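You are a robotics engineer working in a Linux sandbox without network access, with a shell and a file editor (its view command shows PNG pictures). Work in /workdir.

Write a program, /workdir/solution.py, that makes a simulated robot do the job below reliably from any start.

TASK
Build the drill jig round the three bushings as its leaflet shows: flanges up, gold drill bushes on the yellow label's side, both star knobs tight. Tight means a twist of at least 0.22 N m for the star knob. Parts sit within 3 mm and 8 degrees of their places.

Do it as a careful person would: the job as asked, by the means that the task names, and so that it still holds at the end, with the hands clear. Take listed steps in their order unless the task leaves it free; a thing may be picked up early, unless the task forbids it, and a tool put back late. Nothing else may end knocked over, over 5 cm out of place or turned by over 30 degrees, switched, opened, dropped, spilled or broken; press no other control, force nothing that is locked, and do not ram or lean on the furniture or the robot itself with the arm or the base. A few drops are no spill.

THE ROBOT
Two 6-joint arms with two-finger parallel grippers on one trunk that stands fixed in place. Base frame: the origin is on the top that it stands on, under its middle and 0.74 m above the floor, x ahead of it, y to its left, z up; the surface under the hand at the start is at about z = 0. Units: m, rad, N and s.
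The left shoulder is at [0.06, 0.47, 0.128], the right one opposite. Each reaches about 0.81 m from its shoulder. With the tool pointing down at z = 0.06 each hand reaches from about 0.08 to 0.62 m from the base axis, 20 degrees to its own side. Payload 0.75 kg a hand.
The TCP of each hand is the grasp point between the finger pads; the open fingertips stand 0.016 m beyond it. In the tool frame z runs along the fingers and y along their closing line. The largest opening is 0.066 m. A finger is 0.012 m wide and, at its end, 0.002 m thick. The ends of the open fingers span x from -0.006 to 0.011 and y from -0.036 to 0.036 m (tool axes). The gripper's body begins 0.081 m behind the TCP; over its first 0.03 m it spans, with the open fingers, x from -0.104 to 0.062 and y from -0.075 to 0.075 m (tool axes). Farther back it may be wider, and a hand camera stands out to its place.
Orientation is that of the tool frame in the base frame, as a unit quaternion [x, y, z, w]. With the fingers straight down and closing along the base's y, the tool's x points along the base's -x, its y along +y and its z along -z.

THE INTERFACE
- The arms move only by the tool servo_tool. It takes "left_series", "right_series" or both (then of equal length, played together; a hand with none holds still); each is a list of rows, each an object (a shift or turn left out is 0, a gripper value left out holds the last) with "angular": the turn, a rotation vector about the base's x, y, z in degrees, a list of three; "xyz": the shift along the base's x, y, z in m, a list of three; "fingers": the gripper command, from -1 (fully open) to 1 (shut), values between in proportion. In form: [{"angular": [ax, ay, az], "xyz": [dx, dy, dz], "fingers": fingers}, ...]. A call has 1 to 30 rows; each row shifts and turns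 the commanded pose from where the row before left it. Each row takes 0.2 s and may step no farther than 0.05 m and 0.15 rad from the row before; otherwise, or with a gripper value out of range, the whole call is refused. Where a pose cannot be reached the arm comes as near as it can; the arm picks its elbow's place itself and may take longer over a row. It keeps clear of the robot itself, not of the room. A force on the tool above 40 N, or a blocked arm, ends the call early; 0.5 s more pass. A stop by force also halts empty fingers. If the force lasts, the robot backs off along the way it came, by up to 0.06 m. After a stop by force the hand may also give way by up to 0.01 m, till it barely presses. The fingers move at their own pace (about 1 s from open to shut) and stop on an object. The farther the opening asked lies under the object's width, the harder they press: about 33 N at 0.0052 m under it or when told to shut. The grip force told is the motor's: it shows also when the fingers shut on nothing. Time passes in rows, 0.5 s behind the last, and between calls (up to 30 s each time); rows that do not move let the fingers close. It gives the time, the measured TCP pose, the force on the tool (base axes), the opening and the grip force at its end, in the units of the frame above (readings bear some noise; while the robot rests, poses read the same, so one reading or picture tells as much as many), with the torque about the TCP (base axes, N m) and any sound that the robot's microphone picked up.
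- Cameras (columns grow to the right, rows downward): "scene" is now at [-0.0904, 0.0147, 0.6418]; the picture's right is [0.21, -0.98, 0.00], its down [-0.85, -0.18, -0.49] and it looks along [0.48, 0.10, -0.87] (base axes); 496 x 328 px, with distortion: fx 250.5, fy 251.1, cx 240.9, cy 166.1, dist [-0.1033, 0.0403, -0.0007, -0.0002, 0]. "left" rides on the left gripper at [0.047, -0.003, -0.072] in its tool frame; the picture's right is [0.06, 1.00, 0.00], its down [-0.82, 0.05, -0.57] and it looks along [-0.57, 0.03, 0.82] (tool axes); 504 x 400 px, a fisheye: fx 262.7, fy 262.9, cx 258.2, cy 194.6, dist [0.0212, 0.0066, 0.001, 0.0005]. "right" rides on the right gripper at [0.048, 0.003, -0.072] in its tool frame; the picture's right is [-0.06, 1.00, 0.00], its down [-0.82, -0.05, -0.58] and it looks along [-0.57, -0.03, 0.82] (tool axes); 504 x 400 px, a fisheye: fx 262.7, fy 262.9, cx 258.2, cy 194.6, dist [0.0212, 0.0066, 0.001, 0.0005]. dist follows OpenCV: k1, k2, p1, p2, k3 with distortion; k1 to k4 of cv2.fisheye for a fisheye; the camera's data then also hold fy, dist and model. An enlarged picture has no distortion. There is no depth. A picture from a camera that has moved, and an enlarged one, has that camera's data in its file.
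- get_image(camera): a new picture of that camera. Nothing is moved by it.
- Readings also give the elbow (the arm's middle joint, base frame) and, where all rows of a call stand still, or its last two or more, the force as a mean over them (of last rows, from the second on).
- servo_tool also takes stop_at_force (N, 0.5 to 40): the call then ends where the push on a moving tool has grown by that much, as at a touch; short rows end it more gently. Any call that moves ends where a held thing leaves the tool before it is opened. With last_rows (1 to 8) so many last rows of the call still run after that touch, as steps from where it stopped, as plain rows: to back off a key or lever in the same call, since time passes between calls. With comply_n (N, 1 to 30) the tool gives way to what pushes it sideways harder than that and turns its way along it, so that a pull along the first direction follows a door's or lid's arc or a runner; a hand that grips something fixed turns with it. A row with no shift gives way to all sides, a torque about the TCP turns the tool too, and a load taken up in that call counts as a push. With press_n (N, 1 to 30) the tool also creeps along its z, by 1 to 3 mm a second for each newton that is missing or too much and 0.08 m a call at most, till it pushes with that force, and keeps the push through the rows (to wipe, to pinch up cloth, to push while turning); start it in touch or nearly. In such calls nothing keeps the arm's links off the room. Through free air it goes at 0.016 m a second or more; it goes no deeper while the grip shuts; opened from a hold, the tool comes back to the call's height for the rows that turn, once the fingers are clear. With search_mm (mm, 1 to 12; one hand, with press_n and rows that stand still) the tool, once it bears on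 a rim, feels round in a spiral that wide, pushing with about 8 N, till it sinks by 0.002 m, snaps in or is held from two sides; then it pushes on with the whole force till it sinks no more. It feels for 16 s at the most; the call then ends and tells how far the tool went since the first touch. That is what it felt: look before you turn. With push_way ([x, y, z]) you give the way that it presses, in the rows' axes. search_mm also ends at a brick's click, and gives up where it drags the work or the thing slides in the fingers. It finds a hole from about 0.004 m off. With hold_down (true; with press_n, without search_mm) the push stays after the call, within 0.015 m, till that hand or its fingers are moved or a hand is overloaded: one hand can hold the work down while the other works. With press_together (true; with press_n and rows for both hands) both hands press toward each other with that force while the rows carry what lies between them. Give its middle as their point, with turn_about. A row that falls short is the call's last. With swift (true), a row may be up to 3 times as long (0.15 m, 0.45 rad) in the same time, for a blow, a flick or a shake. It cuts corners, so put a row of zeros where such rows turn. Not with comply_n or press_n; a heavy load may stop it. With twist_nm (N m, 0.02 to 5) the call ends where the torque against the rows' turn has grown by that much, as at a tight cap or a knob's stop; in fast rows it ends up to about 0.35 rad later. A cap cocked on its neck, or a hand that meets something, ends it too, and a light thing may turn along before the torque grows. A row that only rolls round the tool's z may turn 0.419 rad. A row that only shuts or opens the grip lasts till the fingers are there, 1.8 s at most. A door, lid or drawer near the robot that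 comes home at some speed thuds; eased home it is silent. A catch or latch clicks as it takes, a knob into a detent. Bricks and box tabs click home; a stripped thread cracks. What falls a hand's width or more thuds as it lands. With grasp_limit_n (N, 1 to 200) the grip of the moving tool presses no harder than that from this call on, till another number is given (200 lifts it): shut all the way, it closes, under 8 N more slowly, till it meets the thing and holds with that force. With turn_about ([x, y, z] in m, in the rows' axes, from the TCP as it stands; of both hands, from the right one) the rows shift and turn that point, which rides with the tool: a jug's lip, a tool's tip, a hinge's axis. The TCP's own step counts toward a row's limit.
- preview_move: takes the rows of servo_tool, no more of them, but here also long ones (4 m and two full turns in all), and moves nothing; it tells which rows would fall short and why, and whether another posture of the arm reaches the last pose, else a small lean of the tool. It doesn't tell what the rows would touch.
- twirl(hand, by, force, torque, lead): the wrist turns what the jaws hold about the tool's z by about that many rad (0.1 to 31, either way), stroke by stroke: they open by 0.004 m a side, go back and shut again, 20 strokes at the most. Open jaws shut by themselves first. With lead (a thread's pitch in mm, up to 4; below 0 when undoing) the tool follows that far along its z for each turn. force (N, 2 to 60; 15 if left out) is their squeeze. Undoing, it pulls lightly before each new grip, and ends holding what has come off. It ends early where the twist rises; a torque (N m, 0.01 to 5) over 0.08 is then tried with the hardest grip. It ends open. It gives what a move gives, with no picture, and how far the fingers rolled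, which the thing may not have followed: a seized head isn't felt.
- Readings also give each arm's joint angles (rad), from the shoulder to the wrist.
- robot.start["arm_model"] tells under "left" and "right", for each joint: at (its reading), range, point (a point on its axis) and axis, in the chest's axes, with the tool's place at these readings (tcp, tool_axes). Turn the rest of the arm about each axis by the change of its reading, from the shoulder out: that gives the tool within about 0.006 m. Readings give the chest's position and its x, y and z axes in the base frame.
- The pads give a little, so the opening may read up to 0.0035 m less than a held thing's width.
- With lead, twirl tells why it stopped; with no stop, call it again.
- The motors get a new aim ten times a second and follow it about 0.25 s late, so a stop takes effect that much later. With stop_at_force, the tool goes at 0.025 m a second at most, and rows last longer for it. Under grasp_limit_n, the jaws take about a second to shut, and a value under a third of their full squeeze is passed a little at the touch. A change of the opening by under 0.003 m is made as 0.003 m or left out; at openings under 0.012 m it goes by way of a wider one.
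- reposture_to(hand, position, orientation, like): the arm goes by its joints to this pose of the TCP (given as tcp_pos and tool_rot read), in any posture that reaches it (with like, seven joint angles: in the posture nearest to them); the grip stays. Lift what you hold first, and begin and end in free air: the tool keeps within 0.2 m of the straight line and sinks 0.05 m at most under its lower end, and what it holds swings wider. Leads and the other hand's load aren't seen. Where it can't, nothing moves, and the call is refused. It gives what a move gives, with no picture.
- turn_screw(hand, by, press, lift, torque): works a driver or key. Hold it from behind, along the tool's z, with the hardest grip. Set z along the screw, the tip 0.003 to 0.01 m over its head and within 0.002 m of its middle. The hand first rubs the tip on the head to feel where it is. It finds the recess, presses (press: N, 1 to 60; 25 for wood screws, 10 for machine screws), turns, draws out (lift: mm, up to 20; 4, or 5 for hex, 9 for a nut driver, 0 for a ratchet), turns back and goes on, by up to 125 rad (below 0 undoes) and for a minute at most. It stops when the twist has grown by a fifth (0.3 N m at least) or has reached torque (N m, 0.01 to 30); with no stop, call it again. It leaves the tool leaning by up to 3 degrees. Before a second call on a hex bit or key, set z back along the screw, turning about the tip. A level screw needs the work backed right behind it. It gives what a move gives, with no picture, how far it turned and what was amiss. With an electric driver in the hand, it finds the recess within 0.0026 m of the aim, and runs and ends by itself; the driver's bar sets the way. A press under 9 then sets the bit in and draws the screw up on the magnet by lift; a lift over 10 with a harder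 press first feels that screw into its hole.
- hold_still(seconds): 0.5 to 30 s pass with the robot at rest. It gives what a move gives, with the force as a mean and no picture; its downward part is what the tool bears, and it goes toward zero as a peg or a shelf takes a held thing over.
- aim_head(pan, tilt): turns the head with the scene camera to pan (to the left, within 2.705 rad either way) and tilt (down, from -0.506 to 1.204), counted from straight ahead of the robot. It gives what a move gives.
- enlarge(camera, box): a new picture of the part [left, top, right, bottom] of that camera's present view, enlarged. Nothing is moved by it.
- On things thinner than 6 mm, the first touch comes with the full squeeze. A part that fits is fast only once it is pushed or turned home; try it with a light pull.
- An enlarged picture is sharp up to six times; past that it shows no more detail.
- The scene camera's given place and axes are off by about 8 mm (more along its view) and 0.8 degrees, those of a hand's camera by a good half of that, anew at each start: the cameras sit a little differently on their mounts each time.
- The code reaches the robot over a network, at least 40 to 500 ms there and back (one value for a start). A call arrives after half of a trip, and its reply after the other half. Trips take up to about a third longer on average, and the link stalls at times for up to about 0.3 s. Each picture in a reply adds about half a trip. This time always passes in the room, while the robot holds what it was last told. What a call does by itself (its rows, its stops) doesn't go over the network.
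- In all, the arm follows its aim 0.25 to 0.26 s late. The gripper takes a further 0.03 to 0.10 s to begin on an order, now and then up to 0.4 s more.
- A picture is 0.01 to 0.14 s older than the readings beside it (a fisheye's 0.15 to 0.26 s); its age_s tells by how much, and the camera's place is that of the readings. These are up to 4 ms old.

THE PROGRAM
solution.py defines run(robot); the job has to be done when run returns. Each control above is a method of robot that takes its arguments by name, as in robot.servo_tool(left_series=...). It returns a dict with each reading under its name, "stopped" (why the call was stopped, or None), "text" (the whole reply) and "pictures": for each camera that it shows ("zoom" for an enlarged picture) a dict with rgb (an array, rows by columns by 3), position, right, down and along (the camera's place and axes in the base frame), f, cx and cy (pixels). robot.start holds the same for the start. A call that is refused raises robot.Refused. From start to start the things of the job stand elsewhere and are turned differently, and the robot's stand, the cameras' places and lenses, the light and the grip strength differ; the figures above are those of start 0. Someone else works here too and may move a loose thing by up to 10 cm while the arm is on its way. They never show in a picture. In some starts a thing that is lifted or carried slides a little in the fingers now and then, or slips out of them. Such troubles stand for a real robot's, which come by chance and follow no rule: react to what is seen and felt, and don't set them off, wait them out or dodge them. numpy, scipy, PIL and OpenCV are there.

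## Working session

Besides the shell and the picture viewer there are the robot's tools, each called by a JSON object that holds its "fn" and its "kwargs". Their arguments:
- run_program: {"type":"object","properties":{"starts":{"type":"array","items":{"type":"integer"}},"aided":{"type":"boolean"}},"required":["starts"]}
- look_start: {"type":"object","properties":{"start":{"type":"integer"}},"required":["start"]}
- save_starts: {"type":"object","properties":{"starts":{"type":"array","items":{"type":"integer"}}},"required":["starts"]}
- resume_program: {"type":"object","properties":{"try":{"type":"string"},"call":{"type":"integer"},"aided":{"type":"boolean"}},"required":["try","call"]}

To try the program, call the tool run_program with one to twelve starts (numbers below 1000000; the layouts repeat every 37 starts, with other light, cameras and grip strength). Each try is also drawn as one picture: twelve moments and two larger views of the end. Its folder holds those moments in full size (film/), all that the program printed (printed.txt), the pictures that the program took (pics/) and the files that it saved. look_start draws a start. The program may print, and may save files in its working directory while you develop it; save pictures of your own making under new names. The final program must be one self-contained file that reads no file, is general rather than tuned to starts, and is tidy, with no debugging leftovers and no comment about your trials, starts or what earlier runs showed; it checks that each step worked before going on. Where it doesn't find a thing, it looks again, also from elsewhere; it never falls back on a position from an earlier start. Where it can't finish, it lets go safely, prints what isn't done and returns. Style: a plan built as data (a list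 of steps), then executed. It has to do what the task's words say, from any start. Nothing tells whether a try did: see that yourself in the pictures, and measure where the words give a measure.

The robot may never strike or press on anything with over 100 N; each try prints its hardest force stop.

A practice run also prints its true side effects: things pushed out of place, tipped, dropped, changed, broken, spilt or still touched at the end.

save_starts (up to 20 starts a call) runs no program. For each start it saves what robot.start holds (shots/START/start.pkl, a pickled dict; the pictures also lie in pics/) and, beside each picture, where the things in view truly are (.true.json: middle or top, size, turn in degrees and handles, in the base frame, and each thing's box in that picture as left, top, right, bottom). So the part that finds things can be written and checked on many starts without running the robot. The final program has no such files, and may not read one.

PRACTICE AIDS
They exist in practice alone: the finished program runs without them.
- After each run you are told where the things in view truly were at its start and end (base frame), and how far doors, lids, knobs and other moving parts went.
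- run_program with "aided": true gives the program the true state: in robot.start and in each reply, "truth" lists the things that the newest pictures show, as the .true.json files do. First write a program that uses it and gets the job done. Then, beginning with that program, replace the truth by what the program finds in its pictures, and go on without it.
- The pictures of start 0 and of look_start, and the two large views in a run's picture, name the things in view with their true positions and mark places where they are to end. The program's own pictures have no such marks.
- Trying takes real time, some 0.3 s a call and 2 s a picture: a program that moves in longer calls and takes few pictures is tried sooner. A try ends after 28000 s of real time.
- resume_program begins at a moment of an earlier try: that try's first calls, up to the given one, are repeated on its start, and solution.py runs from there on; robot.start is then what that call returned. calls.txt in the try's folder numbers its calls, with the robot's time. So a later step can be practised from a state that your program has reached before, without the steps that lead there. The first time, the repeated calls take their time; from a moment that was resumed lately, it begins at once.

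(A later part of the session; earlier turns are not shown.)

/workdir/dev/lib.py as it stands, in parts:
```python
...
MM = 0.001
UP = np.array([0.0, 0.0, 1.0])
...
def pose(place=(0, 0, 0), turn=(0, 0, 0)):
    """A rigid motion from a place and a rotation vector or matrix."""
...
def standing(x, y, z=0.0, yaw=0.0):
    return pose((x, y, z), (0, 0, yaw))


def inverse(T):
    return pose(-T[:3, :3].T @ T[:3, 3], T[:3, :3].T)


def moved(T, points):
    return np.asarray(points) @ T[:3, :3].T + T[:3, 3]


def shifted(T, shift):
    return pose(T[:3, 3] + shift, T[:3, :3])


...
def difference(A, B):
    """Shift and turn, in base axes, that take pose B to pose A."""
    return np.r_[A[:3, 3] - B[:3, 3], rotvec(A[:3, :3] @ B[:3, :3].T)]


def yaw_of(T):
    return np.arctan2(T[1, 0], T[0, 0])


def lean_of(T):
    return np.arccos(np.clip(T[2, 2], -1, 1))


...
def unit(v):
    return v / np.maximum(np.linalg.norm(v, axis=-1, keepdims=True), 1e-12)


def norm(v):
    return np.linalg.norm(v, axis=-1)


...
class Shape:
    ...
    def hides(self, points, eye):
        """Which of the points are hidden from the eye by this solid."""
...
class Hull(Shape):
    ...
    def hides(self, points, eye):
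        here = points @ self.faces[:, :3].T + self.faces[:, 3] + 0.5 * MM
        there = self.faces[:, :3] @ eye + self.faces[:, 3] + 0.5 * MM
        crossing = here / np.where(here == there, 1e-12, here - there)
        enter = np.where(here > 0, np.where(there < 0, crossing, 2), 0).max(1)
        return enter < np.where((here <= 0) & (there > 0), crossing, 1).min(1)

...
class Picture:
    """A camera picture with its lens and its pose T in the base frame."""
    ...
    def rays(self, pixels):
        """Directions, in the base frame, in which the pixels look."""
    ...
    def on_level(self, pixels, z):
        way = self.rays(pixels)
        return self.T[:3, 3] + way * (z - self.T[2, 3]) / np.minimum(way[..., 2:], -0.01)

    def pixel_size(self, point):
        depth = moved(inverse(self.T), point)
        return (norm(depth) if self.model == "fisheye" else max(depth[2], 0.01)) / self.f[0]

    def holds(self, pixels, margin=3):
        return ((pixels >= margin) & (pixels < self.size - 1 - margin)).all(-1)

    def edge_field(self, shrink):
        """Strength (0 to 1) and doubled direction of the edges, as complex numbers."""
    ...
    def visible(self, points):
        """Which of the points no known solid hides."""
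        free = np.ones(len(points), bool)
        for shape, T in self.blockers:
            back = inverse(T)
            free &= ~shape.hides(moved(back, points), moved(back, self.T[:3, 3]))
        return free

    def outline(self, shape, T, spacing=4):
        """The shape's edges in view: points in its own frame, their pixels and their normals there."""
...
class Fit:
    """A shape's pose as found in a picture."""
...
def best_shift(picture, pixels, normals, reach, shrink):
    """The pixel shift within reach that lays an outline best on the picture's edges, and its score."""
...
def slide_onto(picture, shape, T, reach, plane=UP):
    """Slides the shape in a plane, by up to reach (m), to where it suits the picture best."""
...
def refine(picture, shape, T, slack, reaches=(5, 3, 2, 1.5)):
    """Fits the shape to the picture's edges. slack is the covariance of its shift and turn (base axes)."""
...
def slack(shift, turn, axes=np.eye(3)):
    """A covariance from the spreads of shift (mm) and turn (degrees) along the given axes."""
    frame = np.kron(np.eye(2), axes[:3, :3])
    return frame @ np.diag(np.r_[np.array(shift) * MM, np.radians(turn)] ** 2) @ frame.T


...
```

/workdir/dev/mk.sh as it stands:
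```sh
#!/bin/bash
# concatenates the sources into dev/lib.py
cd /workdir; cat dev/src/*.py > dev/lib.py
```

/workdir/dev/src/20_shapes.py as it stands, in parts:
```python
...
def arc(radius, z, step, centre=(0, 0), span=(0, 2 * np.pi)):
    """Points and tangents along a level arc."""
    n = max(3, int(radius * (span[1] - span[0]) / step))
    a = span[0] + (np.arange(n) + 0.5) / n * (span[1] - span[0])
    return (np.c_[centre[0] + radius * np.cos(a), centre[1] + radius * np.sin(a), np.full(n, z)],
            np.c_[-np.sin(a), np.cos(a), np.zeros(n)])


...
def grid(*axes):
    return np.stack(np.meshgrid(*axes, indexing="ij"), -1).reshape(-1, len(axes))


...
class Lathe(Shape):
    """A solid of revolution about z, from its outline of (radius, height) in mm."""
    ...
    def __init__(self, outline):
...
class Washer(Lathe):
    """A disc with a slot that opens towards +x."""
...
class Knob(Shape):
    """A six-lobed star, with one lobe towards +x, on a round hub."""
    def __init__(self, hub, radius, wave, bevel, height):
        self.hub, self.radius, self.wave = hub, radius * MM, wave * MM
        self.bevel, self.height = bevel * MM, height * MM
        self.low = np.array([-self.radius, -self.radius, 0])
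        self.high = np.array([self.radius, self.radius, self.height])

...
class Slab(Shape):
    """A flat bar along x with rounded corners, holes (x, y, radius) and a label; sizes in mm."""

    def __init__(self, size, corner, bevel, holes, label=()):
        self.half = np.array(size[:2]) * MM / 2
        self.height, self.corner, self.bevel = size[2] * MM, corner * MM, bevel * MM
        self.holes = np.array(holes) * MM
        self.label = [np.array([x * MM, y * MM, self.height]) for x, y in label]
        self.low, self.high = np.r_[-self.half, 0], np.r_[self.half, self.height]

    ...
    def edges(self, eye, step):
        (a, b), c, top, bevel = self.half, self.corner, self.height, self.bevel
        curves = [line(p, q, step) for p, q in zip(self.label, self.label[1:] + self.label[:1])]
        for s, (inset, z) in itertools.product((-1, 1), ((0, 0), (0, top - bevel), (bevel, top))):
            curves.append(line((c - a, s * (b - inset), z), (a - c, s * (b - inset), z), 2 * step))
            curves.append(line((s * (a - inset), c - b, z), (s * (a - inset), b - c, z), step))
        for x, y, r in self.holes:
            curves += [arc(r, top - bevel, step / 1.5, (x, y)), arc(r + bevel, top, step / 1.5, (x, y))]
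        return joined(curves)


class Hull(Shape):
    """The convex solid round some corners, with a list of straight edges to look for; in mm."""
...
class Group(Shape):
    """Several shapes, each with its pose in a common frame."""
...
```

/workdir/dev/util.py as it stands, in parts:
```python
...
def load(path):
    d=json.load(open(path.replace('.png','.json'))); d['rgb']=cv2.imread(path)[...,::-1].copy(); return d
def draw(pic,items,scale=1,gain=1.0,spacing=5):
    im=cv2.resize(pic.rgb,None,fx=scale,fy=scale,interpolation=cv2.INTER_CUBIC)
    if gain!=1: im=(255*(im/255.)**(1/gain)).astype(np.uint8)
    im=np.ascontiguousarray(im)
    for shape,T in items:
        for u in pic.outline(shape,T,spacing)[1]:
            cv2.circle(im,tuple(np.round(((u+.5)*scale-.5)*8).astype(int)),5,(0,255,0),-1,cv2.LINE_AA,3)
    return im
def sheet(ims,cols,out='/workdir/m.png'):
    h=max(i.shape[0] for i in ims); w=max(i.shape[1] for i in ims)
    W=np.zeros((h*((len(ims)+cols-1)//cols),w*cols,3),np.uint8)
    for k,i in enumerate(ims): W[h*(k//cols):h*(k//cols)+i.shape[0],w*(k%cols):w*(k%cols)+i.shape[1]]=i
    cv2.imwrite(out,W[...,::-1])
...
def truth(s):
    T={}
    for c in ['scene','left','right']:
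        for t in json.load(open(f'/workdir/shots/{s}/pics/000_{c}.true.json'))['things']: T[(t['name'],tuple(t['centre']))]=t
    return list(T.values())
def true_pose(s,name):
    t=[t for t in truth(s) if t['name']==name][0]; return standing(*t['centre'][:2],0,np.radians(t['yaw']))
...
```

View /workdir/m.png

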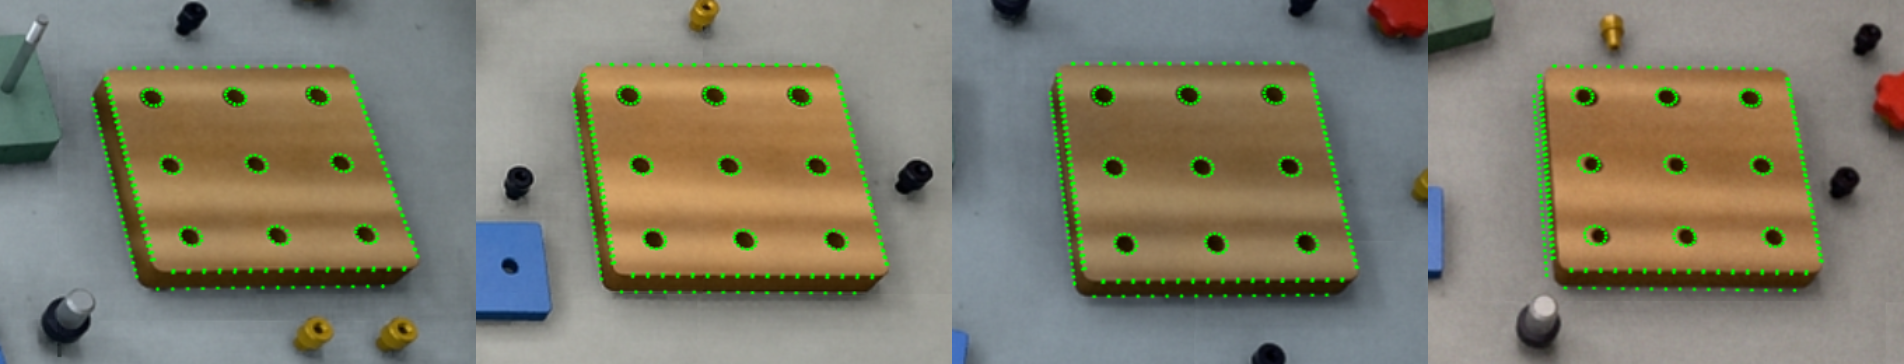

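```bash
cd /workdir/dev; python3 - <<'E'
import re
s=open('src/20_shapes.py').read()
s=s.replace("def __init__(self, size, corner, bevel, holes, label=()):","def __init__(self, size, corner, bevel, holes, chamfer, label=()):")
s=s.replace("        self.holes = np.array(holes) * MM\n","        self.holes, self.chamfer = np.array(holes) * MM, chamfer * MM\n")
s=s.replace("curves += [arc(r, top - bevel, step / 1.5, (x, y)), arc(r + bevel, top, step / 1.5, (x, y))]","curves += [arc(r, top - self.chamfer, step / 1.5, (x, y)), arc(r + self.chamfer, top, step / 1.5, (x, y))]")
open('src/20_shapes.py','w').write(s)
E
cat > src/25_parts.py <<'E'


# ---------------------------------------------------------------- the things on the bench (mm)

@dataclass(frozen=True, eq=False)
class Kind:
    """A kind of thing. Its frame has z up from its foot."""
    name: str
    shape: Shape
    colour: str
    count: int = 1
    width: float = 0        # between the fingers that hold it
    grip: float = 0         # height at which they hold it
    symmetry: int = 0       # how often it repeats in a turn about z; 0 if it is round
    pitches: tuple = (0,)   # leans, in degrees, at which it can rest


@dataclass(eq=False)
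class Thing:
    kind: Kind
    T: np.ndarray
    score: float = 0.0

    @property
    def middle(self):
        return moved(self.T, self.kind.shape.middle)


def box(xs, ys, zs):
    return grid(xs, ys, zs).tolist()


def leaflet_shape():
    """A folded card whose front rises from the y axis and leans towards +x."""
    def spot(across, up):
        return up * np.sin(0.55), across, up * np.cos(0.55)
    corners = [spot(y, up) for y in (-212, 212) for up in (0, 300)] + [(310, -212, 0), (310, 212, 0)]
    lines = [(spot(y, 0), spot(y, 300)) for y in (-212, 212)] + [(spot(-212, up), spot(212, up)) for up in (0, 300)]
    return Hull(corners, lines)


STUDS, NESTS, ROW = (-115, 115), (-62, 0, 62), 18
LABEL = [(-30, -38), (30, -38), (30, -26), (-30, -26)]
SOLE = Slab((280, 80, 20), 6, 0.55, [(x, 0, 6.25) for x in NESTS], 0.7, LABEL)
STUD = Lathe([(0, 0), (3.95, 0), (3.95, 69), (2.95, 70), (0, 70)])
DRILL_BUSH = Lathe([(2, 0), (3.6, 0), (4.35, 0.75), (4.35, 11.1), (7.5, 11.1), (7.5, 20), (6.5, 21), (3.4, 21), (2, 19.6)])

BASE = Kind("base", Group([(SOLE, pose())] + [(STUD, standing(x * MM, 0, SOLE.height)) for x in STUDS]), "green")
RACK = Kind("rack", Slab((150, 140, 22), 6, 1, [(x, y, 5.3) for x in (-50, 0, 50) for y in (-47.5, 0, 47.5)], 1), "wood")
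LEAFLET = Kind("leaflet", leaflet_shape(), "blue")
PLATE = Kind("plate", Slab((270, 56, 12), 3, 0.5, [(x, 0, 4.3) for x in STUDS]
                           + [(x, y, 4.55) for x in NESTS for y in (-ROW, ROW)], 0.8), "blue", 1, 56, 7, 2)
SPIGOT = Kind("spigot", Lathe([(0, 0), (4.9, 0), (6.1, 1.2), (6.1, 14.5), (12, 14.5), (12, 23.4), (11.45, 23.95),
                               (7.75, 23.95), (7.75, 41.95), (5.7, 44), (0, 44)]), "steel", 3, 15.5, 33, 0, (0, 90, 180))
BUSHING = Kind("bushing", Lathe([(7.9, 0), (14.05, 0), (14.05, 20.45), (22, 20.45), (22, 25.2), (21.2, 26), (9.45, 26),
                                 (7.9, 24.45)]), "steel", 3, 44, 21, 0, (0, 69, 180))
PILLAR = Kind("pillar", Lathe([(4.25, 0), (11, 0), (11, 35.45), (10.45, 36), (5.55, 36), (4.25, 34.7)]),
              "steel", 2, 22, 25, 0, (0, 90))
WASHER = Kind("washer", Washer([(0, 0), (17, 0), (17, 8), (16, 9), (0, 9)]), "black", 2, 34, 6.5, 1)
KNOB = Kind("star knob", Knob(Lathe([(0, 0), (8.8, 0), (8.8, 15.9), (0, 15.9)]), 19.3, 1.95, 1.85, 26),
            "red", 2, 38.6, 18, 6, (0, 64, 180))
GOLD = Kind("gold drill bush", DRILL_BUSH, "gold", 3, 15, 16.5, 0, (0, 90, 180))
BLACK = Kind("black drill bush", DRILL_BUSH, "black", 3, 15, 16.5, 0, (0, 90, 180))
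SMALL = (SPIGOT, BUSHING, PILLAR, WASHER, KNOB, GOLD, BLACK)
E
cat > src/35_survey.py <<'E'


# ---------------------------------------------------------------- finding things

def stitch(wide, tiles, focal=800.0):
    """One picture from enlarged tiles, each brought to the exposure of the wide picture."""
    boxes = [(np.array([[0, 0], tile.size]) - tile.centre) * focal / tile.f for tile in tiles]
    low, high = np.min(boxes, (0, 1)), np.max(boxes, (0, 1))
    rgb = np.zeros((*(high - low).astype(int)[::-1], 3), np.uint8)
    for tile, corners in zip(tiles, boxes):
        own = grid(*(np.arange(10, n - 10, 12) for n in tile.size))
        same = np.clip(wide.pixels(tile.T[:3, 3] + tile.rays(own)), 0, wide.size - 1).astype(int)
        gain = np.median((wide.rgb[same[:, 1], same[:, 0]] + 1.0) / (tile.rgb[own[:, 1], own[:, 0]] + 1.0), 0)
        warp = np.c_[np.diag(focal / tile.f), corners[0] - low]
        cv2.warpAffine(np.uint8(np.minimum(tile.rgb * gain, 255)), warp, rgb.shape[1::-1], rgb, cv2.INTER_LINEAR,
                       cv2.BORDER_TRANSPARENT)
    right, down, along, position = wide.told[:3].T
    return Picture({"rgb": rgb, "f": focal, "cx": -low[0], "cy": -low[1], "position": position,
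                    "right": right, "down": down, "along": along}, wide.T)


def colours(picture):
    """Masks of the colours, judged against the grey bench."""
    bench = picture.pixels(grid(np.linspace(0.1, 0.5, 30), np.linspace(-0.45, 0.45, 40), [0]))
    x, y = bench[picture.holds(bench)].astype(int).T
    light, redness, blueness = np.moveaxis(picture.tones - np.median(picture.tones[y, x], 0), -1, 0)
    return {"green": (redness < -0.12) & (blueness < 0.12),
            "blue": (blueness > 0.25) & (redness < -0.1),
            "wood": (redness > 0.15) & (blueness < -0.25),
            "red": redness > 0.55,
            "gold": (redness < 0.55) & (blueness < -0.35),
            "black": (light < -0.3) & (np.abs(redness) < 0.3) & (np.abs(blueness) < 0.4),
            "steel": (np.abs(redness) < 0.2) & (np.abs(blueness) < 0.3)}


def share(picture, mask, points):
    """The share of the points that show on the mask."""
    pixels = picture.pixels(points)
    x, y = np.round(pixels[picture.holds(pixels)]).astype(int).T
    return mask[y, x].mean() if len(x) else 0.0


def find_large(picture, kind, mask, mark, turns):
    """Finds a large thing from a patch of its colour, which lies about the point mark of its frame."""
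    closed = cv2.morphologyEx(np.uint8(mask), cv2.MORPH_CLOSE, np.ones((3, 3)))
    _, patches, stats, _ = cv2.connectedComponentsWithStats(closed)
    guesses = []
    for patch in 1 + np.argsort(-stats[1:, cv2.CC_STAT_AREA])[:8]:
        spots = picture.on_level(np.argwhere(patches == patch)[:, ::-1], mark[2])[:, :2]
        centre, sides, angle = cv2.minAreaRect(np.float32(spots))
        if 0.08 < max(sides) < 0.4 and norm(centre) < 0.9:
            along = np.radians(angle + 90 * (sides[1] > sides[0]))
            for turn, twist in itertools.product(turns, (-0.06, -0.03, 0, 0.03, 0.06)):
                T = standing(*centre, mark[2], along + turn + twist) @ pose(-np.array(mark))
                guesses.append(slide_onto(picture, kind.shape, T, 0.03))
    guesses.sort(key=lambda guess: -guess[1])
    fits = [refine(picture, kind.shape, T, slack((5, 5, 6), (1, 1, 2))) for T, _ in guesses[:3]]
    return max(fits, key=lambda fit: fit.support, default=Fit(pose()))


def label_side(picture, gold, T):
    """The base's pose with its label on the side where yellow shows, or None."""
    label = grid(np.linspace(-28, 28, 15), np.linspace(-37, -27, 5), [20]) * MM
    poses = [T, T @ standing(0, 0, 0, np.pi)]
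    shares = [share(picture, gold, moved(T, label)) for T in poses]
    return poses[np.argmax(shares)] if abs(shares[0] - shares[1]) > 0.25 else None
E
bash mk.sh; cat > s1.py <<'E'
from util import *
import time
def scene(s,run='012'):
    d,t=pickle.load(open(glob.glob('/workdir/runs/%s_start%d/log.pkl'%(run,s))[0],'rb')); w=Picture(d); return w,stitch(w,[Picture(x) for x in t])
S=[1,4,5,6,8,11,12,13,14,17]
if __name__=='__main__':
  ims=[]
  for s in S:
    t0=time.time(); w,p=scene(s); C=colours(p)
    b=find_large(p,BASE,C['green'],(0,0,.015),(0,)); T=label_side(p,C['gold'],b.T)
    pl=find_large(p,PLATE,C['blue'],(0,0,.01),(0,)); r=find_large(p,RACK,C['wood'],(0,0,.015),(0,np.pi/2))
    l=find_large(w,LEAFLET,colours(w)['blue'],(.027,-.103,.044),(np.pi/2,-np.pi/2))
    print(s,'%.1fs'%(time.time()-t0),np.round([b.support,pl.support,r.support,l.support],2),(difference(T,true_pose(s,'jig base'))*1e3).round(),(pl.T[:3,3]-true_pose(s,'bush plate')[:3,3]).round(3),l.T[:3,3].round(3),round(yaw_of(l.T),2))
    ims.append(draw(w,[(BASE.shape,T),(PLATE.shape,pl.T),(RACK.shape,r.T),(LEAFLET.shape,l.T)])[:220,60:440])
  sheet(ims,5)
E
python3 s1.py
```

```text
1 1.1s [0.81 0.98 0.76 1.  ] [ 13.   8.   0.   8. -14.   0.] [ 0.012  0.008 -0.007] [0.41  0.121 0.003] 0.07
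4 0.8s [0.76 0.99 0.74 1.  ] [ -6. -14.  -0.  -9.  -9. -11.] [-0.007 -0.012 -0.004] [ 0.537 -0.043  0.003] 0.03
5 0.8s [0.66 0.98 0.75 1.  ] [-1. 12. -3. 22. -3.  8.] [-0.001  0.012 -0.008] [ 0.53  -0.046 -0.007] -0.03
6 0.8s [0.75 0.99 0.79 1.  ] [  8.   5.   1.   9. -11.   8.] [ 0.007  0.005 -0.003] [0.548 0.097 0.004] 0.01
8 0.8s [0.78 0.98 0.74 1.  ] [ 5.  6. -8.  4. -0.  9.] [ 0.005  0.005 -0.013] [ 0.494  0.102 -0.009] -0.01
11 0.9s [0.82 0.97 0.75 1.  ] [  3.   2.   9.   6. -15.  14.] [0.001 0.    0.006] [0.535 0.03  0.008] -0.06
12 0.8s [0.71 0.95 0.73 1.  ] [ 5. 17. -6. 20.  1.  5.] [ 0.005  0.017 -0.009] [ 0.527  0.219 -0.   ] -0.05
13 0.8s [0.76 0.98 0.75 1.  ] [-7. -6. -9.  9.  5. 12.] [-0.008 -0.007 -0.012] [ 0.529 -0.034 -0.013] -0.02
14 0.7s [0.76 1.   0.73 1.  ] [ 0.  5.  0. 11.  2. 10.] [-0.     0.005 -0.004] [ 0.53  -0.086 -0.004] -0.08
17 0.7s [0.8  0.9  0.72 1.  ] [ 8. -5. -6. -2. -2. 16.] [ 0.007 -0.007 -0.01 ] [ 0.542 -0.122 -0.006] 0.08
```

```bash
cd /workdir/dev; cat >> src/35_survey.py <<'E'


def resting(kind, spot, level, pitch=0.0, yaw=0.0):
    """The pose of a thing that rests on a level with its middle over the spot and its top leaning towards yaw."""
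    T = standing(*spot[:2], 0, yaw) @ pose(turn=(0, pitch, 0)) @ pose(-kind.shape.middle)
    return shifted(T, UP * (level + 0.3 * MM - moved(T, kind.shape.skin)[:, 2].min()))


def level_under(spot, things):
    """The height of the highest slab under a spot, or of the bench."""
    slabs = [(SOLE if thing.kind is BASE else thing.kind.shape, thing.T) for thing in things
             if thing.kind in (BASE, RACK, PLATE)]
    return max([T[2, 3] + slab.height for slab, T in slabs
                if (np.abs(moved(inverse(T), spot)[:2]) < slab.half).all()], default=0.0)


def attitudes(kind):
    """The pitches and yaws to try for a kind."""
    for pitch in kind.pitches:
        period = 360 // kind.symmetry if kind.symmetry else 15
        for yaw in range(0, 360, 20) if pitch % 180 else range(0, period, 15):
            yield np.radians(pitch), np.radians(yaw)


def busy_spots(picture, known):
    """Pixels round which there are edges that none of the known things explains, strongest first."""
    strength = np.abs(picture.edge_field(1)) * np.minimum(norm(cv2.morphologyEx(
        picture.tones, cv2.MORPH_GRADIENT, np.ones((3, 3)))) / 0.3, 1)
    strength = np.float32(strength)
    for thing in known:
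        for x, y in np.round(picture.outline(thing.kind.shape, thing.T, 1)[1]).astype(int):
            strength[y - 3:y + 4, x - 3:x + 4] = 0
    size = picture.pixel_size(picture.on_level(picture.size / 2, 0))
    busy = cv2.GaussianBlur(strength, (0, 0), 6 * MM / size)
    peaks = np.argwhere((busy == cv2.dilate(busy, np.ones((int(14 * MM / size),) * 2))) & (busy > 0.04))
    return peaks[np.argsort(-busy[tuple(peaks.T)]), ::-1]


def judge(picture, masks, kind, T):
    """Fits a resting thing to the picture and scores it by its edges and its colour."""
    fit = refine(picture, kind.shape, T, slack((2, 2, 0.5), (0.5, 0.5, 8)), (2.5, 1.5))
    _, pixels, normals = picture.outline(kind.shape, fit.T, 2)
    edges = best_shift(picture, pixels, normals, 0, 1)[1]
    skin = moved(fit.T, kind.shape.skin[::23])
    return Thing(kind, fit.T, edges * min(1.0, share(picture, masks[kind.colour], skin) / 0.6))


def guesses_at(picture, masks, pixel, kinds, known, reach):
    """For each kind and pitch, the best fit near a pixel."""
    found = []
    for kind in kinds:
        spot = picture.on_level(pixel, kind.shape.middle[2])
        near = spot + grid(*[np.linspace(-reach, reach, 9)] * 2, [0])
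        if share(picture, masks[kind.colour], near) < 0.04:
            continue
        level = level_under(picture.on_level(pixel, kind.shape.middle[2] + 0.012), known)
        spot = picture.on_level(pixel, kind.shape.middle[2] + level)
        for _, turns in itertools.groupby(attitudes(kind), lambda turn: turn[0]):
            tries = [slide_onto(picture, kind.shape, resting(kind, spot, level, *turn), reach) for turn in turns]
            found.append(judge(picture, masks, kind, max(tries, key=lambda result: result[1])[0]))
    return found
E
bash mk.sh; cat > s2.py <<'E'
from s1 import *
def large(s):
    w,p=scene(s); C=colours(p)
    b=find_large(p,BASE,C['green'],(0,0,.015),(0,)); T=label_side(p,C['gold'],b.T)
    c=true_pose(s,'jig base')@inverse(T); c=standing(*c[:2,3],0,yaw_of(c)); c=shifted(c,true_pose(s,'jig base')[:3,3]-moved(c,T[:3,3])); p.T=c@p.T; w.T=c@w.T
    b=find_large(p,BASE,C['green'],(0,0,.015),(0,)); T=label_side(p,C['gold'],b.T)
    pl=find_large(p,PLATE,C['blue'],(0,0,.01),(0,)); r=find_large(p,RACK,C['wood'],(0,0,.015),(0,np.pi/2))
    l=find_large(w,LEAFLET,colours(w)['blue'],(.027,-.103,.044),(np.pi/2,-np.pi/2))
    return p,C,[Thing(BASE,T),Thing(PLATE,pl.T),Thing(RACK,r.T),Thing(LEAFLET,l.T)]
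if __name__=='__main__':
  for s in map(int,sys.argv[1:]):
    p,C,K=large(s); u=busy_spots(p,K); x=p.on_level(u,.01)
    ok=(x[:,0]>-.08)&(x[:,0]<.62)&(abs(x[:,1])<.62)&~LEAFLET.shape.hides(moved(inverse(K[3].T),x),moved(inverse(K[3].T),p.T[:3,3]))
    for c,r in (((.06,.47),.11),((.06,-.47),.11),((0,0),.07)): ok&=norm(x[:,:2]-c)>r
    u=u[ok]; print(len(u)); im=p.rgb.copy(); t0=time.time()
    for k,v in enumerate(u):
        g=sorted(guesses_at(p,C,v,SMALL,K,0.014),key=lambda t:-t.score)
        cv2.putText(im,str(k),tuple(v+[8,0]),0,.5,(255,0,255),1)
        if g and g[0].score>.2: print(k,' | '.join('%s%d %.2f'%(t.kind.name[:5],round(np.degrees(lean_of(t.T))/10)*10,t.score) for t in g[:3]))
    print(time.time()-t0); sheet([im],1)
E
python3 s2.py 12
```

```text
104
0 star 0 0.57 | star 60 0.34 | star 180 0.28
1 star 0 0.55 | star 180 0.25 | star 60 0.21
2 gold 0 0.70 | gold 90 0.34 | gold 180 0.32
3 bushi0 0.49 | washe0 0.35 | bushi180 0.34
4 bushi0 0.45 | bushi180 0.43 | spigo0 0.34
5 bushi0 0.45 | bushi180 0.43 | spigo0 0.37
6 bushi0 0.49 | bushi70 0.36 | bushi180 0.35
7 gold 90 0.35 | pilla90 0.26 | gold 180 0.26
8 bushi0 0.52 | bushi70 0.42 | bushi180 0.35
9 gold 0 0.40 | gold 180 0.30 | gold 90 0.29
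10 bushi0 0.52 | bushi70 0.41 | bushi180 0.35
11 bushi0 0.52 | bushi180 0.35 | pilla0 0.29
12 black0 0.59 | black180 0.29 | spigo180 0.28
13 bushi0 0.44 | spigo0 0.36 | black0 0.34
14 spigo0 0.54 | spigo180 0.40 | pilla0 0.37
15 spigo0 0.47 | spigo180 0.31 | washe0 0.28
16 spigo180 0.51 | spigo0 0.47 | pilla0 0.29
17 black0 0.38 | spigo0 0.30 | spigo180 0.28
18 pilla0 0.65 | bushi70 0.36 | pilla90 0.33
19 black0 0.36 | pilla90 0.25 | spigo180 0.23
20 bushi70 0.30 | black90 0.29 | black0 0.17
21 washe0 0.57 | bushi180 0.27 | bushi0 0.27
22 washe0 0.57 | pilla90 0.28 | bushi180 0.27
24 pilla90 0.31 | bushi70 0.26 | spigo90 0.22
25 washe0 0.60 | black90 0.24 | pilla90 0.23
26 pilla0 0.60 | pilla90 0.40 | spigo90 0.24
28 bushi70 0.47 | black180 0.18 | black90 0.17
30 pilla90 0.22 | washe0 0.21 | bushi70 0.19
31 pilla90 0.29 | washe0 0.22 | bushi0 0.19
32 bushi70 0.45 | pilla90 0.30 | washe0 0.15
33 black180 0.26 | washe0 0.25 | black90 0.20
36 bushi70 0.26 | spigo90 0.23 | pilla90 0.19
37 pilla90 0.35 | black0 0.13 | bushi70 0.12
43 black90 0.35 | pilla0 0.25 | pilla90 0.24
47 pilla0 0.65 | pilla90 0.30 | black90 0.28
50 washe0 0.59 | black90 0.27 | pilla90 0.24
57 bushi70 0.22 | gold 180 0.12 | spigo0 0.10
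59 pilla90 0.20 | black90 0.15 | bushi70 0.14
61 bushi70 0.20 | black0 0.11 | washe0 0.11
63 washe0 0.22 | bushi70 0.15 | bushi0 0.14
65 black90 0.36 | spigo90 0.27 | pilla90 0.25
66 black0 0.22 | bushi70 0.20 | washe0 0.19
68 bushi70 0.22 | pilla90 0.10 | bushi0 0.10
72 bushi70 0.24 | pilla90 0.15 | black0 0.13
75 bushi70 0.23 | washe0 0.19 | pilla90 0.19
78 pilla90 0.23 | bushi70 0.15 | spigo180 0.14
80 bushi70 0.30 | pilla90 0.16 | spigo90 0.13
82 bushi70 0.36 | gold 90 0.16 | spigo90 0.09
84 bushi70 0.35 | gold 90 0.18 | spigo90 0.11
86 bushi70 0.32 | spigo90 0.11 | black90 0.06
88 bushi70 0.36 | pilla90 0.20 | pilla0 0.11
89 bushi70 0.31 | pilla90 0.05 | spigo90 0.05
90 gold 90 0.23 | gold 0 0.12 | gold 180 0.09
91 bushi70 0.34 | pilla90 0.13 | spigo90 0.11
92 gold 90 0.20 | gold 0 0.16 | gold 180 0.10
93 bushi70 0.30 | pilla90 0.13 | spigo90 0.08
94 bushi70 0.30 | spigo180 0.11 | spigo0 0.10
99 gold 90 0.25 | gold 0 0.22 | gold 180 0.21
101 gold 90 0.30 | gold 0 0.18 | gold 180 0.17
103 bushi70 0.34 | black90 0.25 | pilla90 0.24
35.0817506313324
```

View /workdir/m.png

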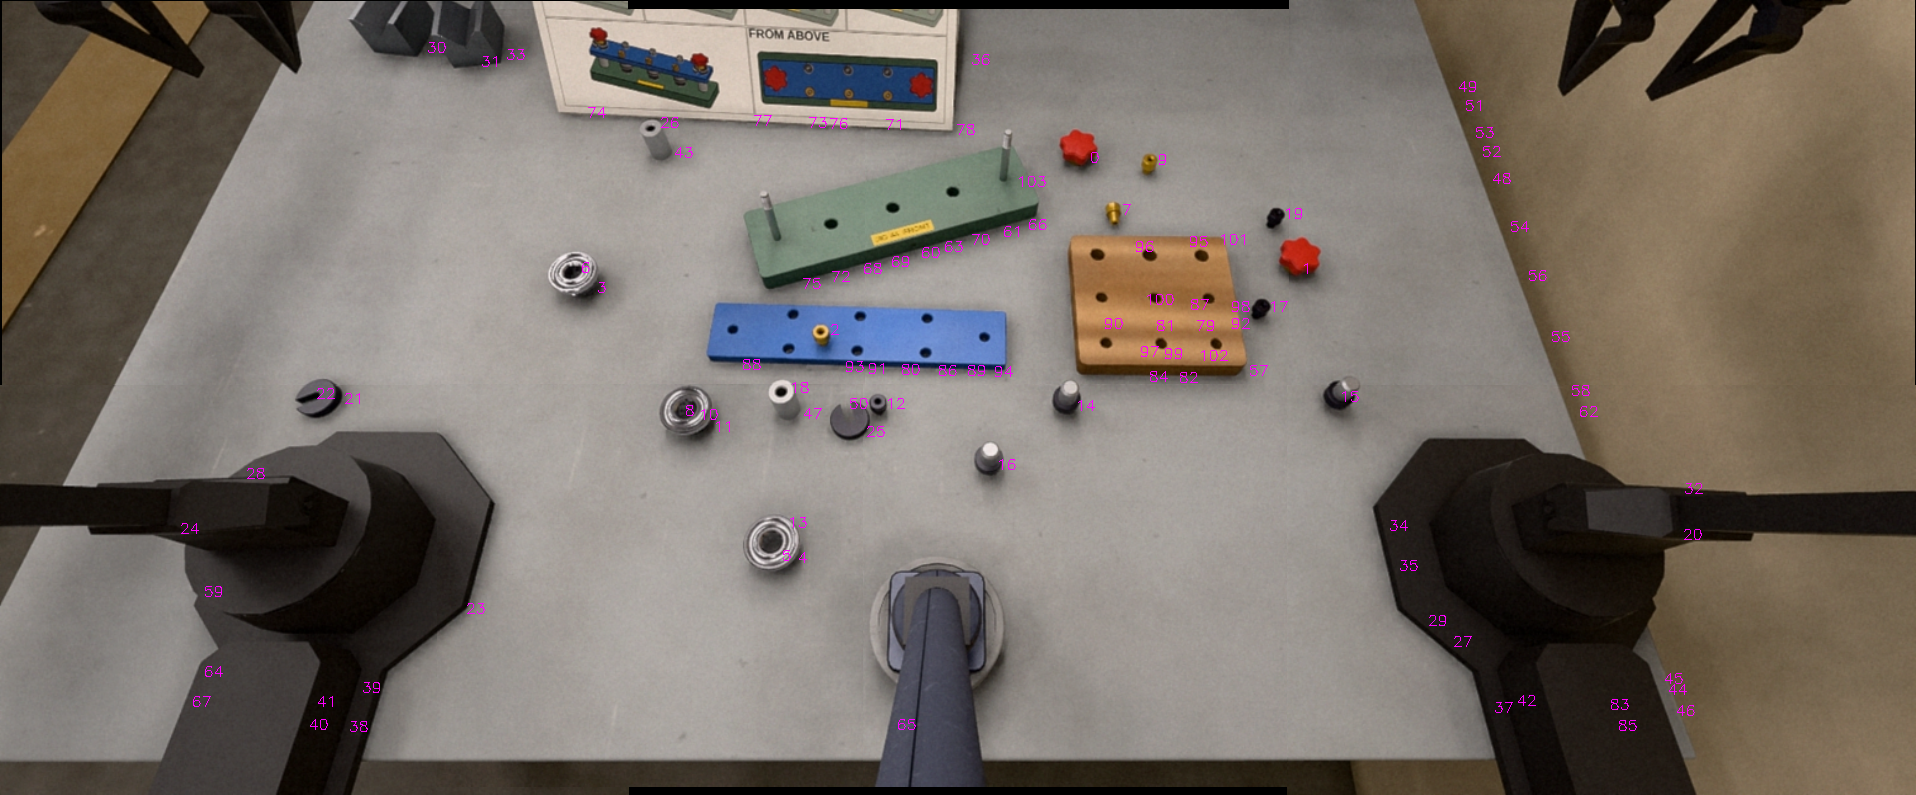

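```bash
cd /workdir/dev; python3 - <<'E'
s=open('src/35_survey.py').read()
i=s.index('def busy_spots')
s=s[:i]+'''def busy_spots(picture, known):
    """Pixels round which there are curved edges that no known thing explains, strongest first."""
    contrast = norm(cv2.morphologyEx(picture.tones, cv2.MORPH_GRADIENT, np.ones((3, 3))))
    field = picture.edge_field(1) * np.minimum(contrast / 0.3, 1)
    for thing in known:
        for x, y in np.round(picture.outline(thing.kind.shape, thing.T, 1)[1]).astype(int):
            field[y - 3:y + 4, x - 3:x + 4] = 0
    size = picture.pixel_size(picture.on_level(picture.size / 2, 0))
    strength, real, imaginary = (cv2.GaussianBlur(np.float32(part), (0, 0), 7 * MM / size)
                                 for part in (np.abs(field), field.real, field.imag))
    busy = strength - np.hypot(real, imaginary)
    peaks = np.argwhere((busy == cv2.dilate(busy, np.ones((int(14 * MM / size),) * 2))) & (busy > 0.025))
    return peaks[np.argsort(-busy[tuple(peaks.T)]), ::-1]


def judge(picture, masks, kind, T):
    """Fits a resting thing to the picture and scores it by its edges all round and by its colour."""
    T = refine(picture, kind.shape, T, slack((2, 2, 0.5), (0.5, 0.5, 8)), (2.5, 1.5)).T
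    _, pixels, normals = picture.outline(kind.shape, T, 1.5)
    x, y = np.round(pixels).astype(int).T
    match = (picture.edge_field(1)[y, x] * (normals @ [1, -1j]) ** 2).real
    facing = np.maximum(unit(pixels - picture.pixels(moved(T, kind.shape.middle))) @ arc(1, 0, 0.75)[0][:, :2].T, 0) ** 4
    sectors = match @ facing / (facing.sum(0) + 1)
    skin = kind.shape.skin[(kind.shape.skin[:, 2] > kind.painted[0] * MM) & (kind.shape.skin[:, 2] < kind.painted[1] * MM)]
    skin = skin[::len(skin) // 300 + 1]
    skin = skin[~kind.shape.hides(skin + 0.5 * MM * unit(moved(inverse(T), picture.T[:3, 3]) - skin),
                                  moved(inverse(T), picture.T[:3, 3]))]
    colour = min(1.0, share(picture, masks[kind.colour], moved(T, skin)) / 0.7)
    return Thing(kind, T, np.sqrt(np.maximum(sectors, 0)).mean() ** 2 * colour * (1 if lean_of(T) < 0.2 else 0.9))


def guesses_at(picture, masks, pixel, kinds, known, reach):
    """For each kind and pitch, the best fit near a pixel."""
    found = []
    for kind in kinds:
        spot = picture.on_level(pixel, kind.shape.middle[2])
        if share(picture, masks[kind.colour], spot + grid(*[np.linspace(-reach, reach, 9)] * 2, [0])) < 0.04:
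            continue
        level = level_under(picture.on_level(pixel, kind.shape.middle[2] + 0.012), known)
        spot = picture.on_level(pixel, kind.shape.middle[2] + level)
        for _, turns in itertools.groupby(attitudes(kind), lambda turn: turn[0]):
            tries = [slide_onto(picture, kind.shape, resting(kind, spot, level, *turn), reach) for turn in turns]
            tries.sort(key=lambda result: -result[1])
            found.append(max((judge(picture, masks, kind, T) for T, _ in tries[:3]), key=lambda thing: thing.score))
    return found


def clash(a, b):
    """Whether two things would take up the same room."""
    return norm(a.middle - b.middle) < 0.75 * sum(t.kind.shape.high[0] for t in (a, b))


def find_small(picture, wanted, known):
    """The best guesses at the loose parts, at most as many of each kind as wanted."""
    masks, guesses = colours(picture), []
    for pixel in busy_spots(picture, known):
        spot = picture.on_level(pixel, 0.012)
        explained = any(t.score > 0.45 and norm(picture.pixels(t.middle) - pixel) * picture.pixel_size(spot)
                        < t.kind.shape.high[0] for t in guesses)
        if not explained and (np.abs(spot[:2] - [0.27, 0]) < [0.35, 0.62]).all() and picture.visible(spot[None])[0]:
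            guesses += guesses_at(picture, masks, pixel, [kind for kind in SMALL if wanted[kind]], known, 0.014)
    found = []
    for guess in sorted(guesses, key=lambda t: -t.score * t.kind.width ** 0.15):
        if (guess.score > 0.2 and sum(t.kind is guess.kind for t in found) < wanted[guess.kind]
                and not any(clash(guess, t) for t in found)):
            found.append(guess)
    return found, guesses
'''
open('src/35_survey.py','w').write(s)
s=open('src/25_parts.py').read()
s=s.replace('''    pitches: tuple = (0,)   # leans, in degrees, at which it can rest
''','''    pitches: tuple = (0,)   # leans, in degrees, at which it can rest
    painted: tuple = (0, 99)  # heights between which it has its colour
''').replace('"steel", 3, 15.5, 33, 0, (0, 90, 180))','"black", 3, 15.5, 33, 0, (0, 90, 180), (15, 23))').replace('18, 6, (0, 64, 180))','18, 6, (0, 64, 180), (16, 26))')
s+='''

def post(radius, height):
    return Hull([(x, y, z) for x, y, _ in arc(radius, 0, radius / 2)[0] for z in (0, height)])


POLE, ARM_FOOT, ARM_TURRET = Group([(post(60, 60), pose()), (post(35, 700), pose())]), post(112, 22), post(75, 170)
'''
open('src/25_parts.py','w').write(s)
E
bash mk.sh; cat > s3.py <<'E'
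from s2 import *
NAME={'locating spigot':SPIGOT,'undrilled bushing':BUSHING,'gold drill bush':GOLD,'black drill bush':BLACK,'spacer pillar':PILLAR,'slotted washer':WASHER,'star knob':KNOB}
ims=[]
for s in list(map(int,sys.argv[1:])) or S:
    p,C,K=large(s); t0=time.time()
    p.blockers=[(LEAFLET.shape,K[3].T),(POLE,pose())]+[(b,standing(.06,y)) for b in (ARM_FOOT,ARM_TURRET) for y in(-.47,.47)]
    F,G=find_small(p,{k:k.count for k in SMALL},K)
    rest=[g for g in G if not any(clash(g,t) for t in F)]; rest.sort(key=lambda t:-t.score)
    print(s,'%.0fs'%(time.time()-t0),len(F),'low',[(t.kind.name[:5],round(t.score,2)) for t in sorted(F,key=lambda t:t.score)[:3]],'false',[(t.kind.name[:5],round(t.score,2),t.middle[:2].round(2).tolist()) for t in rest[:2]],'odd',[(t.kind.name[:5],round(np.degrees(lean_of(t.T)))) for t in F if lean_of(t.T)>.2])
    e=[]
    for t in truth(s):
        k=NAME.get(t['name']) or (PILLAR if 'pillar' in t['name'] else WASHER if 'washer' in t['name'] else None)
        if k:
            m=min([f for f in F if f.kind is k],key=lambda f:norm(f.middle-t['centre']),default=None); d=norm(m.middle-t['centre']) if m else 1; e.append(d)
            if d>.012 or abs(np.degrees(lean_of(m.T))-t['tilt'])>20: print('   BAD',t['name'],t['centre'],t['tilt'],m and (m.middle,np.degrees(lean_of(m.T)),m.score))
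    print('   err',np.round([np.mean(e),np.max(e)],4),len(e))
    ims.append(draw(p,[(t.kind.shape,t.T) for t in F],spacing=4))
sheet(ims[:2],1)
E
python3 s3.py
```

```text
1 25s 18 low [('spigo', np.float64(0.22)), ('washe', np.float64(0.26)), ('washe', np.float64(0.27))] false [('bushi', np.float64(0.33), [0.28, 0.27]), ('bushi', np.float64(0.33), [0.28, 0.27])] odd [('spigo', 90), ('black', 90), ('spigo', 90)]
   BAD undrilled bushing [0.284, 0.268, 0.013] 0 (array([0.1816, 0.3597, 0.013 ]), np.float64(0.2612910646358047), np.float64(0.3366288970632926))
   BAD locating spigot [0.209, 0.098, 0.022] 0 (array([ 0.0006, -0.2612,  0.0219]), np.float64(0.3170262420146779), np.float64(0.6031701481313122))
   err [0.0421 0.4153] 14
4 17s 14 low [('black', np.float64(0.26)), ('bushi', np.float64(0.43)), ('bushi', np.float64(0.44))] false [('pilla', np.float64(0.36), [0.61, 0.5]), ('bushi', np.float64(0.25), [0.63, 0.44])] odd [('black', 180)]
   BAD locating spigot [0.453, -0.198, 0.022] 0 (array([ 0.3665, -0.4871,  0.022 ]), np.float64(0.028583866132959827), np.float64(0.4932257622858431))
   BAD gold drill bush [0.496, -0.279, 0.011] 0 (array([ 0.4788, -0.3148,  0.0106]), np.float64(0.06986744802173195), np.float64(0.4883801554995378))
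   BAD black drill bush [0.288, -0.181, 0.011] 0 (array([ 0.2936, -0.4093,  0.0105]), np.float64(0.034582023750095975), np.float64(0.5742566463496958))
   BAD black drill bush [0.226, -0.075, 0.023] 0 (array([ 0.2936, -0.4093,  0.0105]), np.float64(0.034582023750095975), np.float64(0.5742566463496958))
   err [0.0678 0.3413] 14
5 21s 17 low [('bushi', np.float64(0.21)), ('black', np.float64(0.24)), ('pilla', np.float64(0.29))] false [('washe', np.float64(0.22), [0.63, 0.38]), ('bushi', np.float64(0.21), [0.15, 0.44])] odd [('pilla', 90), ('bushi', 69), ('black', 90)]
   BAD undrilled bushing [0.457, 0.036, 0.013] 0 (array([0.1862, 0.1664, 0.0131]), np.float64(0.09105094434442536), np.float64(0.4147437516500125))
   BAD locating spigot [0.441, -0.1, 0.022] 0 (array([ 0.0762, -0.1194,  0.022 ]), np.float64(0.3884621642461744), np.float64(0.6300213283418954))
   BAD black drill bush [0.415, -0.056, 0.011] 0 (array([ 0.4144, -0.2603,  0.0105]), np.float64(0.0965014347829129), np.float64(0.49827481990599476))
   err [0.066  0.3653] 14
6 16s 13 low [('pilla', np.float64(0.2)), ('washe', np.float64(0.21)), ('black', np.float64(0.29))] false [('black', np.float64(0.26), [0.11, 0.15]), ('black', np.float64(0.25), [0.11, 0.15])] odd [('black', 90)]
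   BAD undrilled bushing [0.485, 0.143, 0.013] 0 (array([0.4503, 0.3012, 0.013 ]), np.float64(0.18402698953223523), np.float64(0.4624229525997971))
   BAD black drill bush [0.107, 0.147, 0.007] 90 (array([-0.0683,  0.0249,  0.0075]), np.float64(90.15301299445673), np.float64(0.2937141022014546))
   BAD locating spigot [0.416, 0.059, 0.022] 0 (array([ 0.1514, -0.1191,  0.022 ]), np.float64(0.13084527706227922), np.float64(0.5508514936248725))
   BAD gold drill bush [0.335, -0.086, 0.011] 0 (array([ 0.2492, -0.3095,  0.0105]), np.float64(0.028091181907231522), np.float64(0.4499491104584714))
   BAD locating spigot [0.479, -0.132, 0.022] 0 (array([ 0.1514, -0.1191,  0.022 ]), np.float64(0.13084527706227922), np.float64(0.5508514936248725))
   BAD gold drill bush [0.181, -0.027, 0.007] 90 (array([ 0.2492, -0.3095,  0.0105]), np.float64(0.028091181907231522), np.float64(0.4499491104584714))
   BAD spacer pillar [0.49, -0.022, 0.018] 0 (array([0.3156, 0.2615, 0.0179]), np.float64(0.022534176914673614), np.float64(0.6129744776558349))
   err [0.1363 0.3329] 14
8 20s 17 low [('spigo', np.float64(0.2)), ('spigo', np.float64(0.2)), ('black', np.float64(0.25))] false [('pilla', np.float64(0.26), [0.56, 0.41]), ('pilla', np.float64(0.25), [0.56, 0.43])] odd [('black', 90), ('spigo', 90)]
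   BAD black drill bush [0.101, 0.081, 0.007] 90 (array([-0.0671,  0.0279,  0.0075]), np.float64(90.13409117381777), np.float64(0.2505352929238827))
   BAD locating spigot [0.357, 0.045, 0.022] 0 (array([0.2837, 0.2555, 0.022 ]), np.float64(0.10706096554395109), np.float64(0.20156805456662324))
   BAD locating spigot [0.368, -0.154, 0.022] 0 (array([ 0.0716, -0.3398,  0.022 ]), np.float64(0.15715581085877264), np.float64(0.5267091700272886))
   BAD gold drill bush [0.421, -0.059, 0.011] 0 (array([ 0.0926, -0.158 ,  0.0105]), np.float64(0.07172068480040651), np.float64(0.7193137479101628))
   err [0.0799 0.3499] 14
11 19s 16 low [('pilla', np.float64(0.22)), ('washe', np.float64(0.26)), ('black', np.float64(0.27))] false [('black', np.float64(0.22), [0.61, 0.49]), ('washe', np.float64(0.22), [0.61, 0.41])] odd [('black', 90), ('black', 90), ('pilla', 90)]
   BAD black drill bush [0.137, -0.034, 0.011] 0 (array([-0.0592,  0.0168,  0.0075]), np.float64(89.93467938705741), np.float64(0.30641360259944445))
   BAD black drill bush [0.243, 0.027, 0.011] 0 (array([-0.0592,  0.0168,  0.0075]), np.float64(89.93467938705741), np.float64(0.30641360259944445))
   BAD gold drill bush [0.194, -0.112, 0.019] 90 (array([ 0.184 , -0.1847,  0.0105]), np.float64(0.02608900214120937), np.float64(0.551112084870637))
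   BAD slotted washer [0.155, 0.35, 0.005] 0 (array([0.3971, 0.3021, 0.0045]), np.float64(0.15663523367262355), np.float64(0.6316401844054707))
   err [0.0614 0.3024] 14
12 15s 16 low [('pilla', np.float64(0.21)), ('washe', np.float64(0.21)), ('pilla', np.float64(0.24))] false [('black', np.float64(0.22), [0.29, -0.3]), ('black', np.float64(0.21), [0.2, -0.35])] odd [('gold ', 90), ('black', 90), ('pilla', 90)]
   BAD black drill bush [0.188, 0.053, 0.011] 0 (array([-0.068 ,  0.0256,  0.0075]), np.float64(89.95443871377962), np.float64(0.25776930424126554))
   BAD gold drill bush [0.25, 0.105, 0.023] 0 (array([ 0.3935, -0.1703,  0.0075]), np.float64(90.04665387166142), np.float64(0.2798269955450779))
   BAD black drill bush [0.395, -0.333, 0.011] 0 (array([ 0.3846, -0.3261,  0.0105]), np.float64(0.06764155553943985), np.float64(0.33685833596897385))
   BAD locating spigot [0.136, -0.042, 0.022] 0 (array([ 0.1881, -0.109 ,  0.022 ]), np.float64(0.3062771316760636), np.float64(0.5364115088821454))
   BAD spacer pillar [0.48, 0.292, 0.018] 0 (array([0.6274, 0.4909, 0.0181]), np.float64(0.04336780654593261), np.float64(0.23755123332929207))
   BAD slotted washer [0.177, 0.078, 0.005] 0 (array([0.1983, 0.5464, 0.0046]), np.float64(0.34203188277185875), np.float64(0.5278898600044895))
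   err [0.1021 0.4688] 14
13 12s 13 low [('black', np.float64(0.23)), ('spigo', np.float64(0.26)), ('black', np.float64(0.3))] false [('pilla', np.float64(0.2), [0.61, 0.54]), ('pilla', np.float64(0.19), [0.61, 0.48])] odd [('black', 90), ('spigo', 90), ('black', 90)]
   BAD locating spigot [0.44, -0.199, 0.022] 0 (array([ 0.189 , -0.2764,  0.022 ]), np.float64(0.2571410111177783), np.float64(0.5163663010173186))
   BAD black drill bush [0.43, -0.013, 0.011] 0 (array([ 0.295 , -0.3413,  0.0105]), np.float64(0.08729494782619354), np.float64(0.5508337670475261))
   BAD gold drill bush [0.429, -0.265, 0.011] 0 (array([0.1564, 0.1085, 0.0105]), np.float64(0.06636191535369956), np.float64(0.6258576152728585))
   BAD locating spigot [0.389, -0.092, 0.022] 0 (array([ 0.189 , -0.2764,  0.022 ]), np.float64(0.2571410111177783), np.float64(0.5163663010173186))
   BAD gold drill bush [0.176, -0.015, 0.011] 0 (array([0.1564, 0.1085, 0.0105]), np.float64(0.06636191535369956), np.float64(0.6258576152728585))
   BAD black drill bush [0.23, -0.089, 0.011] 0 (array([ 0.295 , -0.3413,  0.0105]), np.float64(0.08729494782619354), np.float64(0.5508337670475261))
   err [0.1256 0.4624] 14
14 18s 17 low [('black', np.float64(0.22)), ('pilla', np.float64(0.23)), ('pilla', np.float64(0.24))] false [('washe', np.float64(0.25), [0.61, 0.49]), ('bushi', np.float64(0.23), [0.09, 0.37])] odd [('bushi', 69), ('pilla', 90), ('black', 180)]
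   BAD black drill bush [0.183, -0.082, 0.011] 0 (array([ 0.2901, -0.1521,  0.0105]), np.float64(179.9911049070672), np.float64(0.22414217951200122))
   BAD undrilled bushing [0.412, 0.204, 0.013] 0 (array([0.4813, 0.2825, 0.0129]), np.float64(0.3508555365165842), np.float64(0.47038501045689035))
   BAD locating spigot [0.423, -0.135, 0.022] 0 (array([ 0.0709, -0.1857,  0.022 ]), np.float64(0.2426583680004191), np.float64(0.6363948897707985))
   BAD spacer pillar [0.217, -0.024, 0.018] 0 (array([0.3992, 0.2022, 0.018 ]), np.float64(0.18224011876748797), np.float64(0.2253590235299197))
   BAD slotted washer [0.086, 0.003, 0.005] 0 (array([0.1486, 0.1038, 0.0045]), np.float64(0.10810427355784477), np.float64(0.6669821915819216))
   err [0.0739 0.3557] 14
17 19s 16 low [('black', np.float64(0.2)), ('washe', np.float64(0.23)), ('black', np.float64(0.26))] false [('pilla', np.float64(0.26), [0.17, -0.45]), ('washe', np.float64(0.22), [0.59, 0.3])] odd [('spigo', 90), ('black', 180), ('black', 90)]
   BAD undrilled bushing [0.368, 0.082, 0.013] 0 (array([0.0544, 0.2924, 0.0128]), np.float64(0.4530708434129799), np.float64(0.4774974808093309))
   BAD black drill bush [0.486, -0.192, 0.011] 0 (array([ 0.407 , -0.3909,  0.0105]), np.float64(0.03477673052317694), np.float64(0.4673278678231595))
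   BAD undrilled bushing [0.446, -0.029, 0.013] 0 (array([0.0544, 0.2924, 0.0128]), np.float64(0.4530708434129799), np.float64(0.4774974808093309))
   BAD black drill bush [0.199, -0.105, 0.023] 0 (array([ 0.407 , -0.3909,  0.0105]), np.float64(0.03477673052317694), np.float64(0.4673278678231595))
   BAD locating spigot [0.43, -0.15, 0.022] 0 (array([ 0.1956, -0.2685,  0.022 ]), np.float64(0.19283910248384606), np.float64(0.5015415704796012))
   BAD slotted washer [0.217, 0.079, 0.005] 0 (array([0.2757, 0.1599, 0.0044]), np.float64(0.2627117396390011), np.float64(0.5365599097307231))
   err [0.1315 0.5066] 14
```

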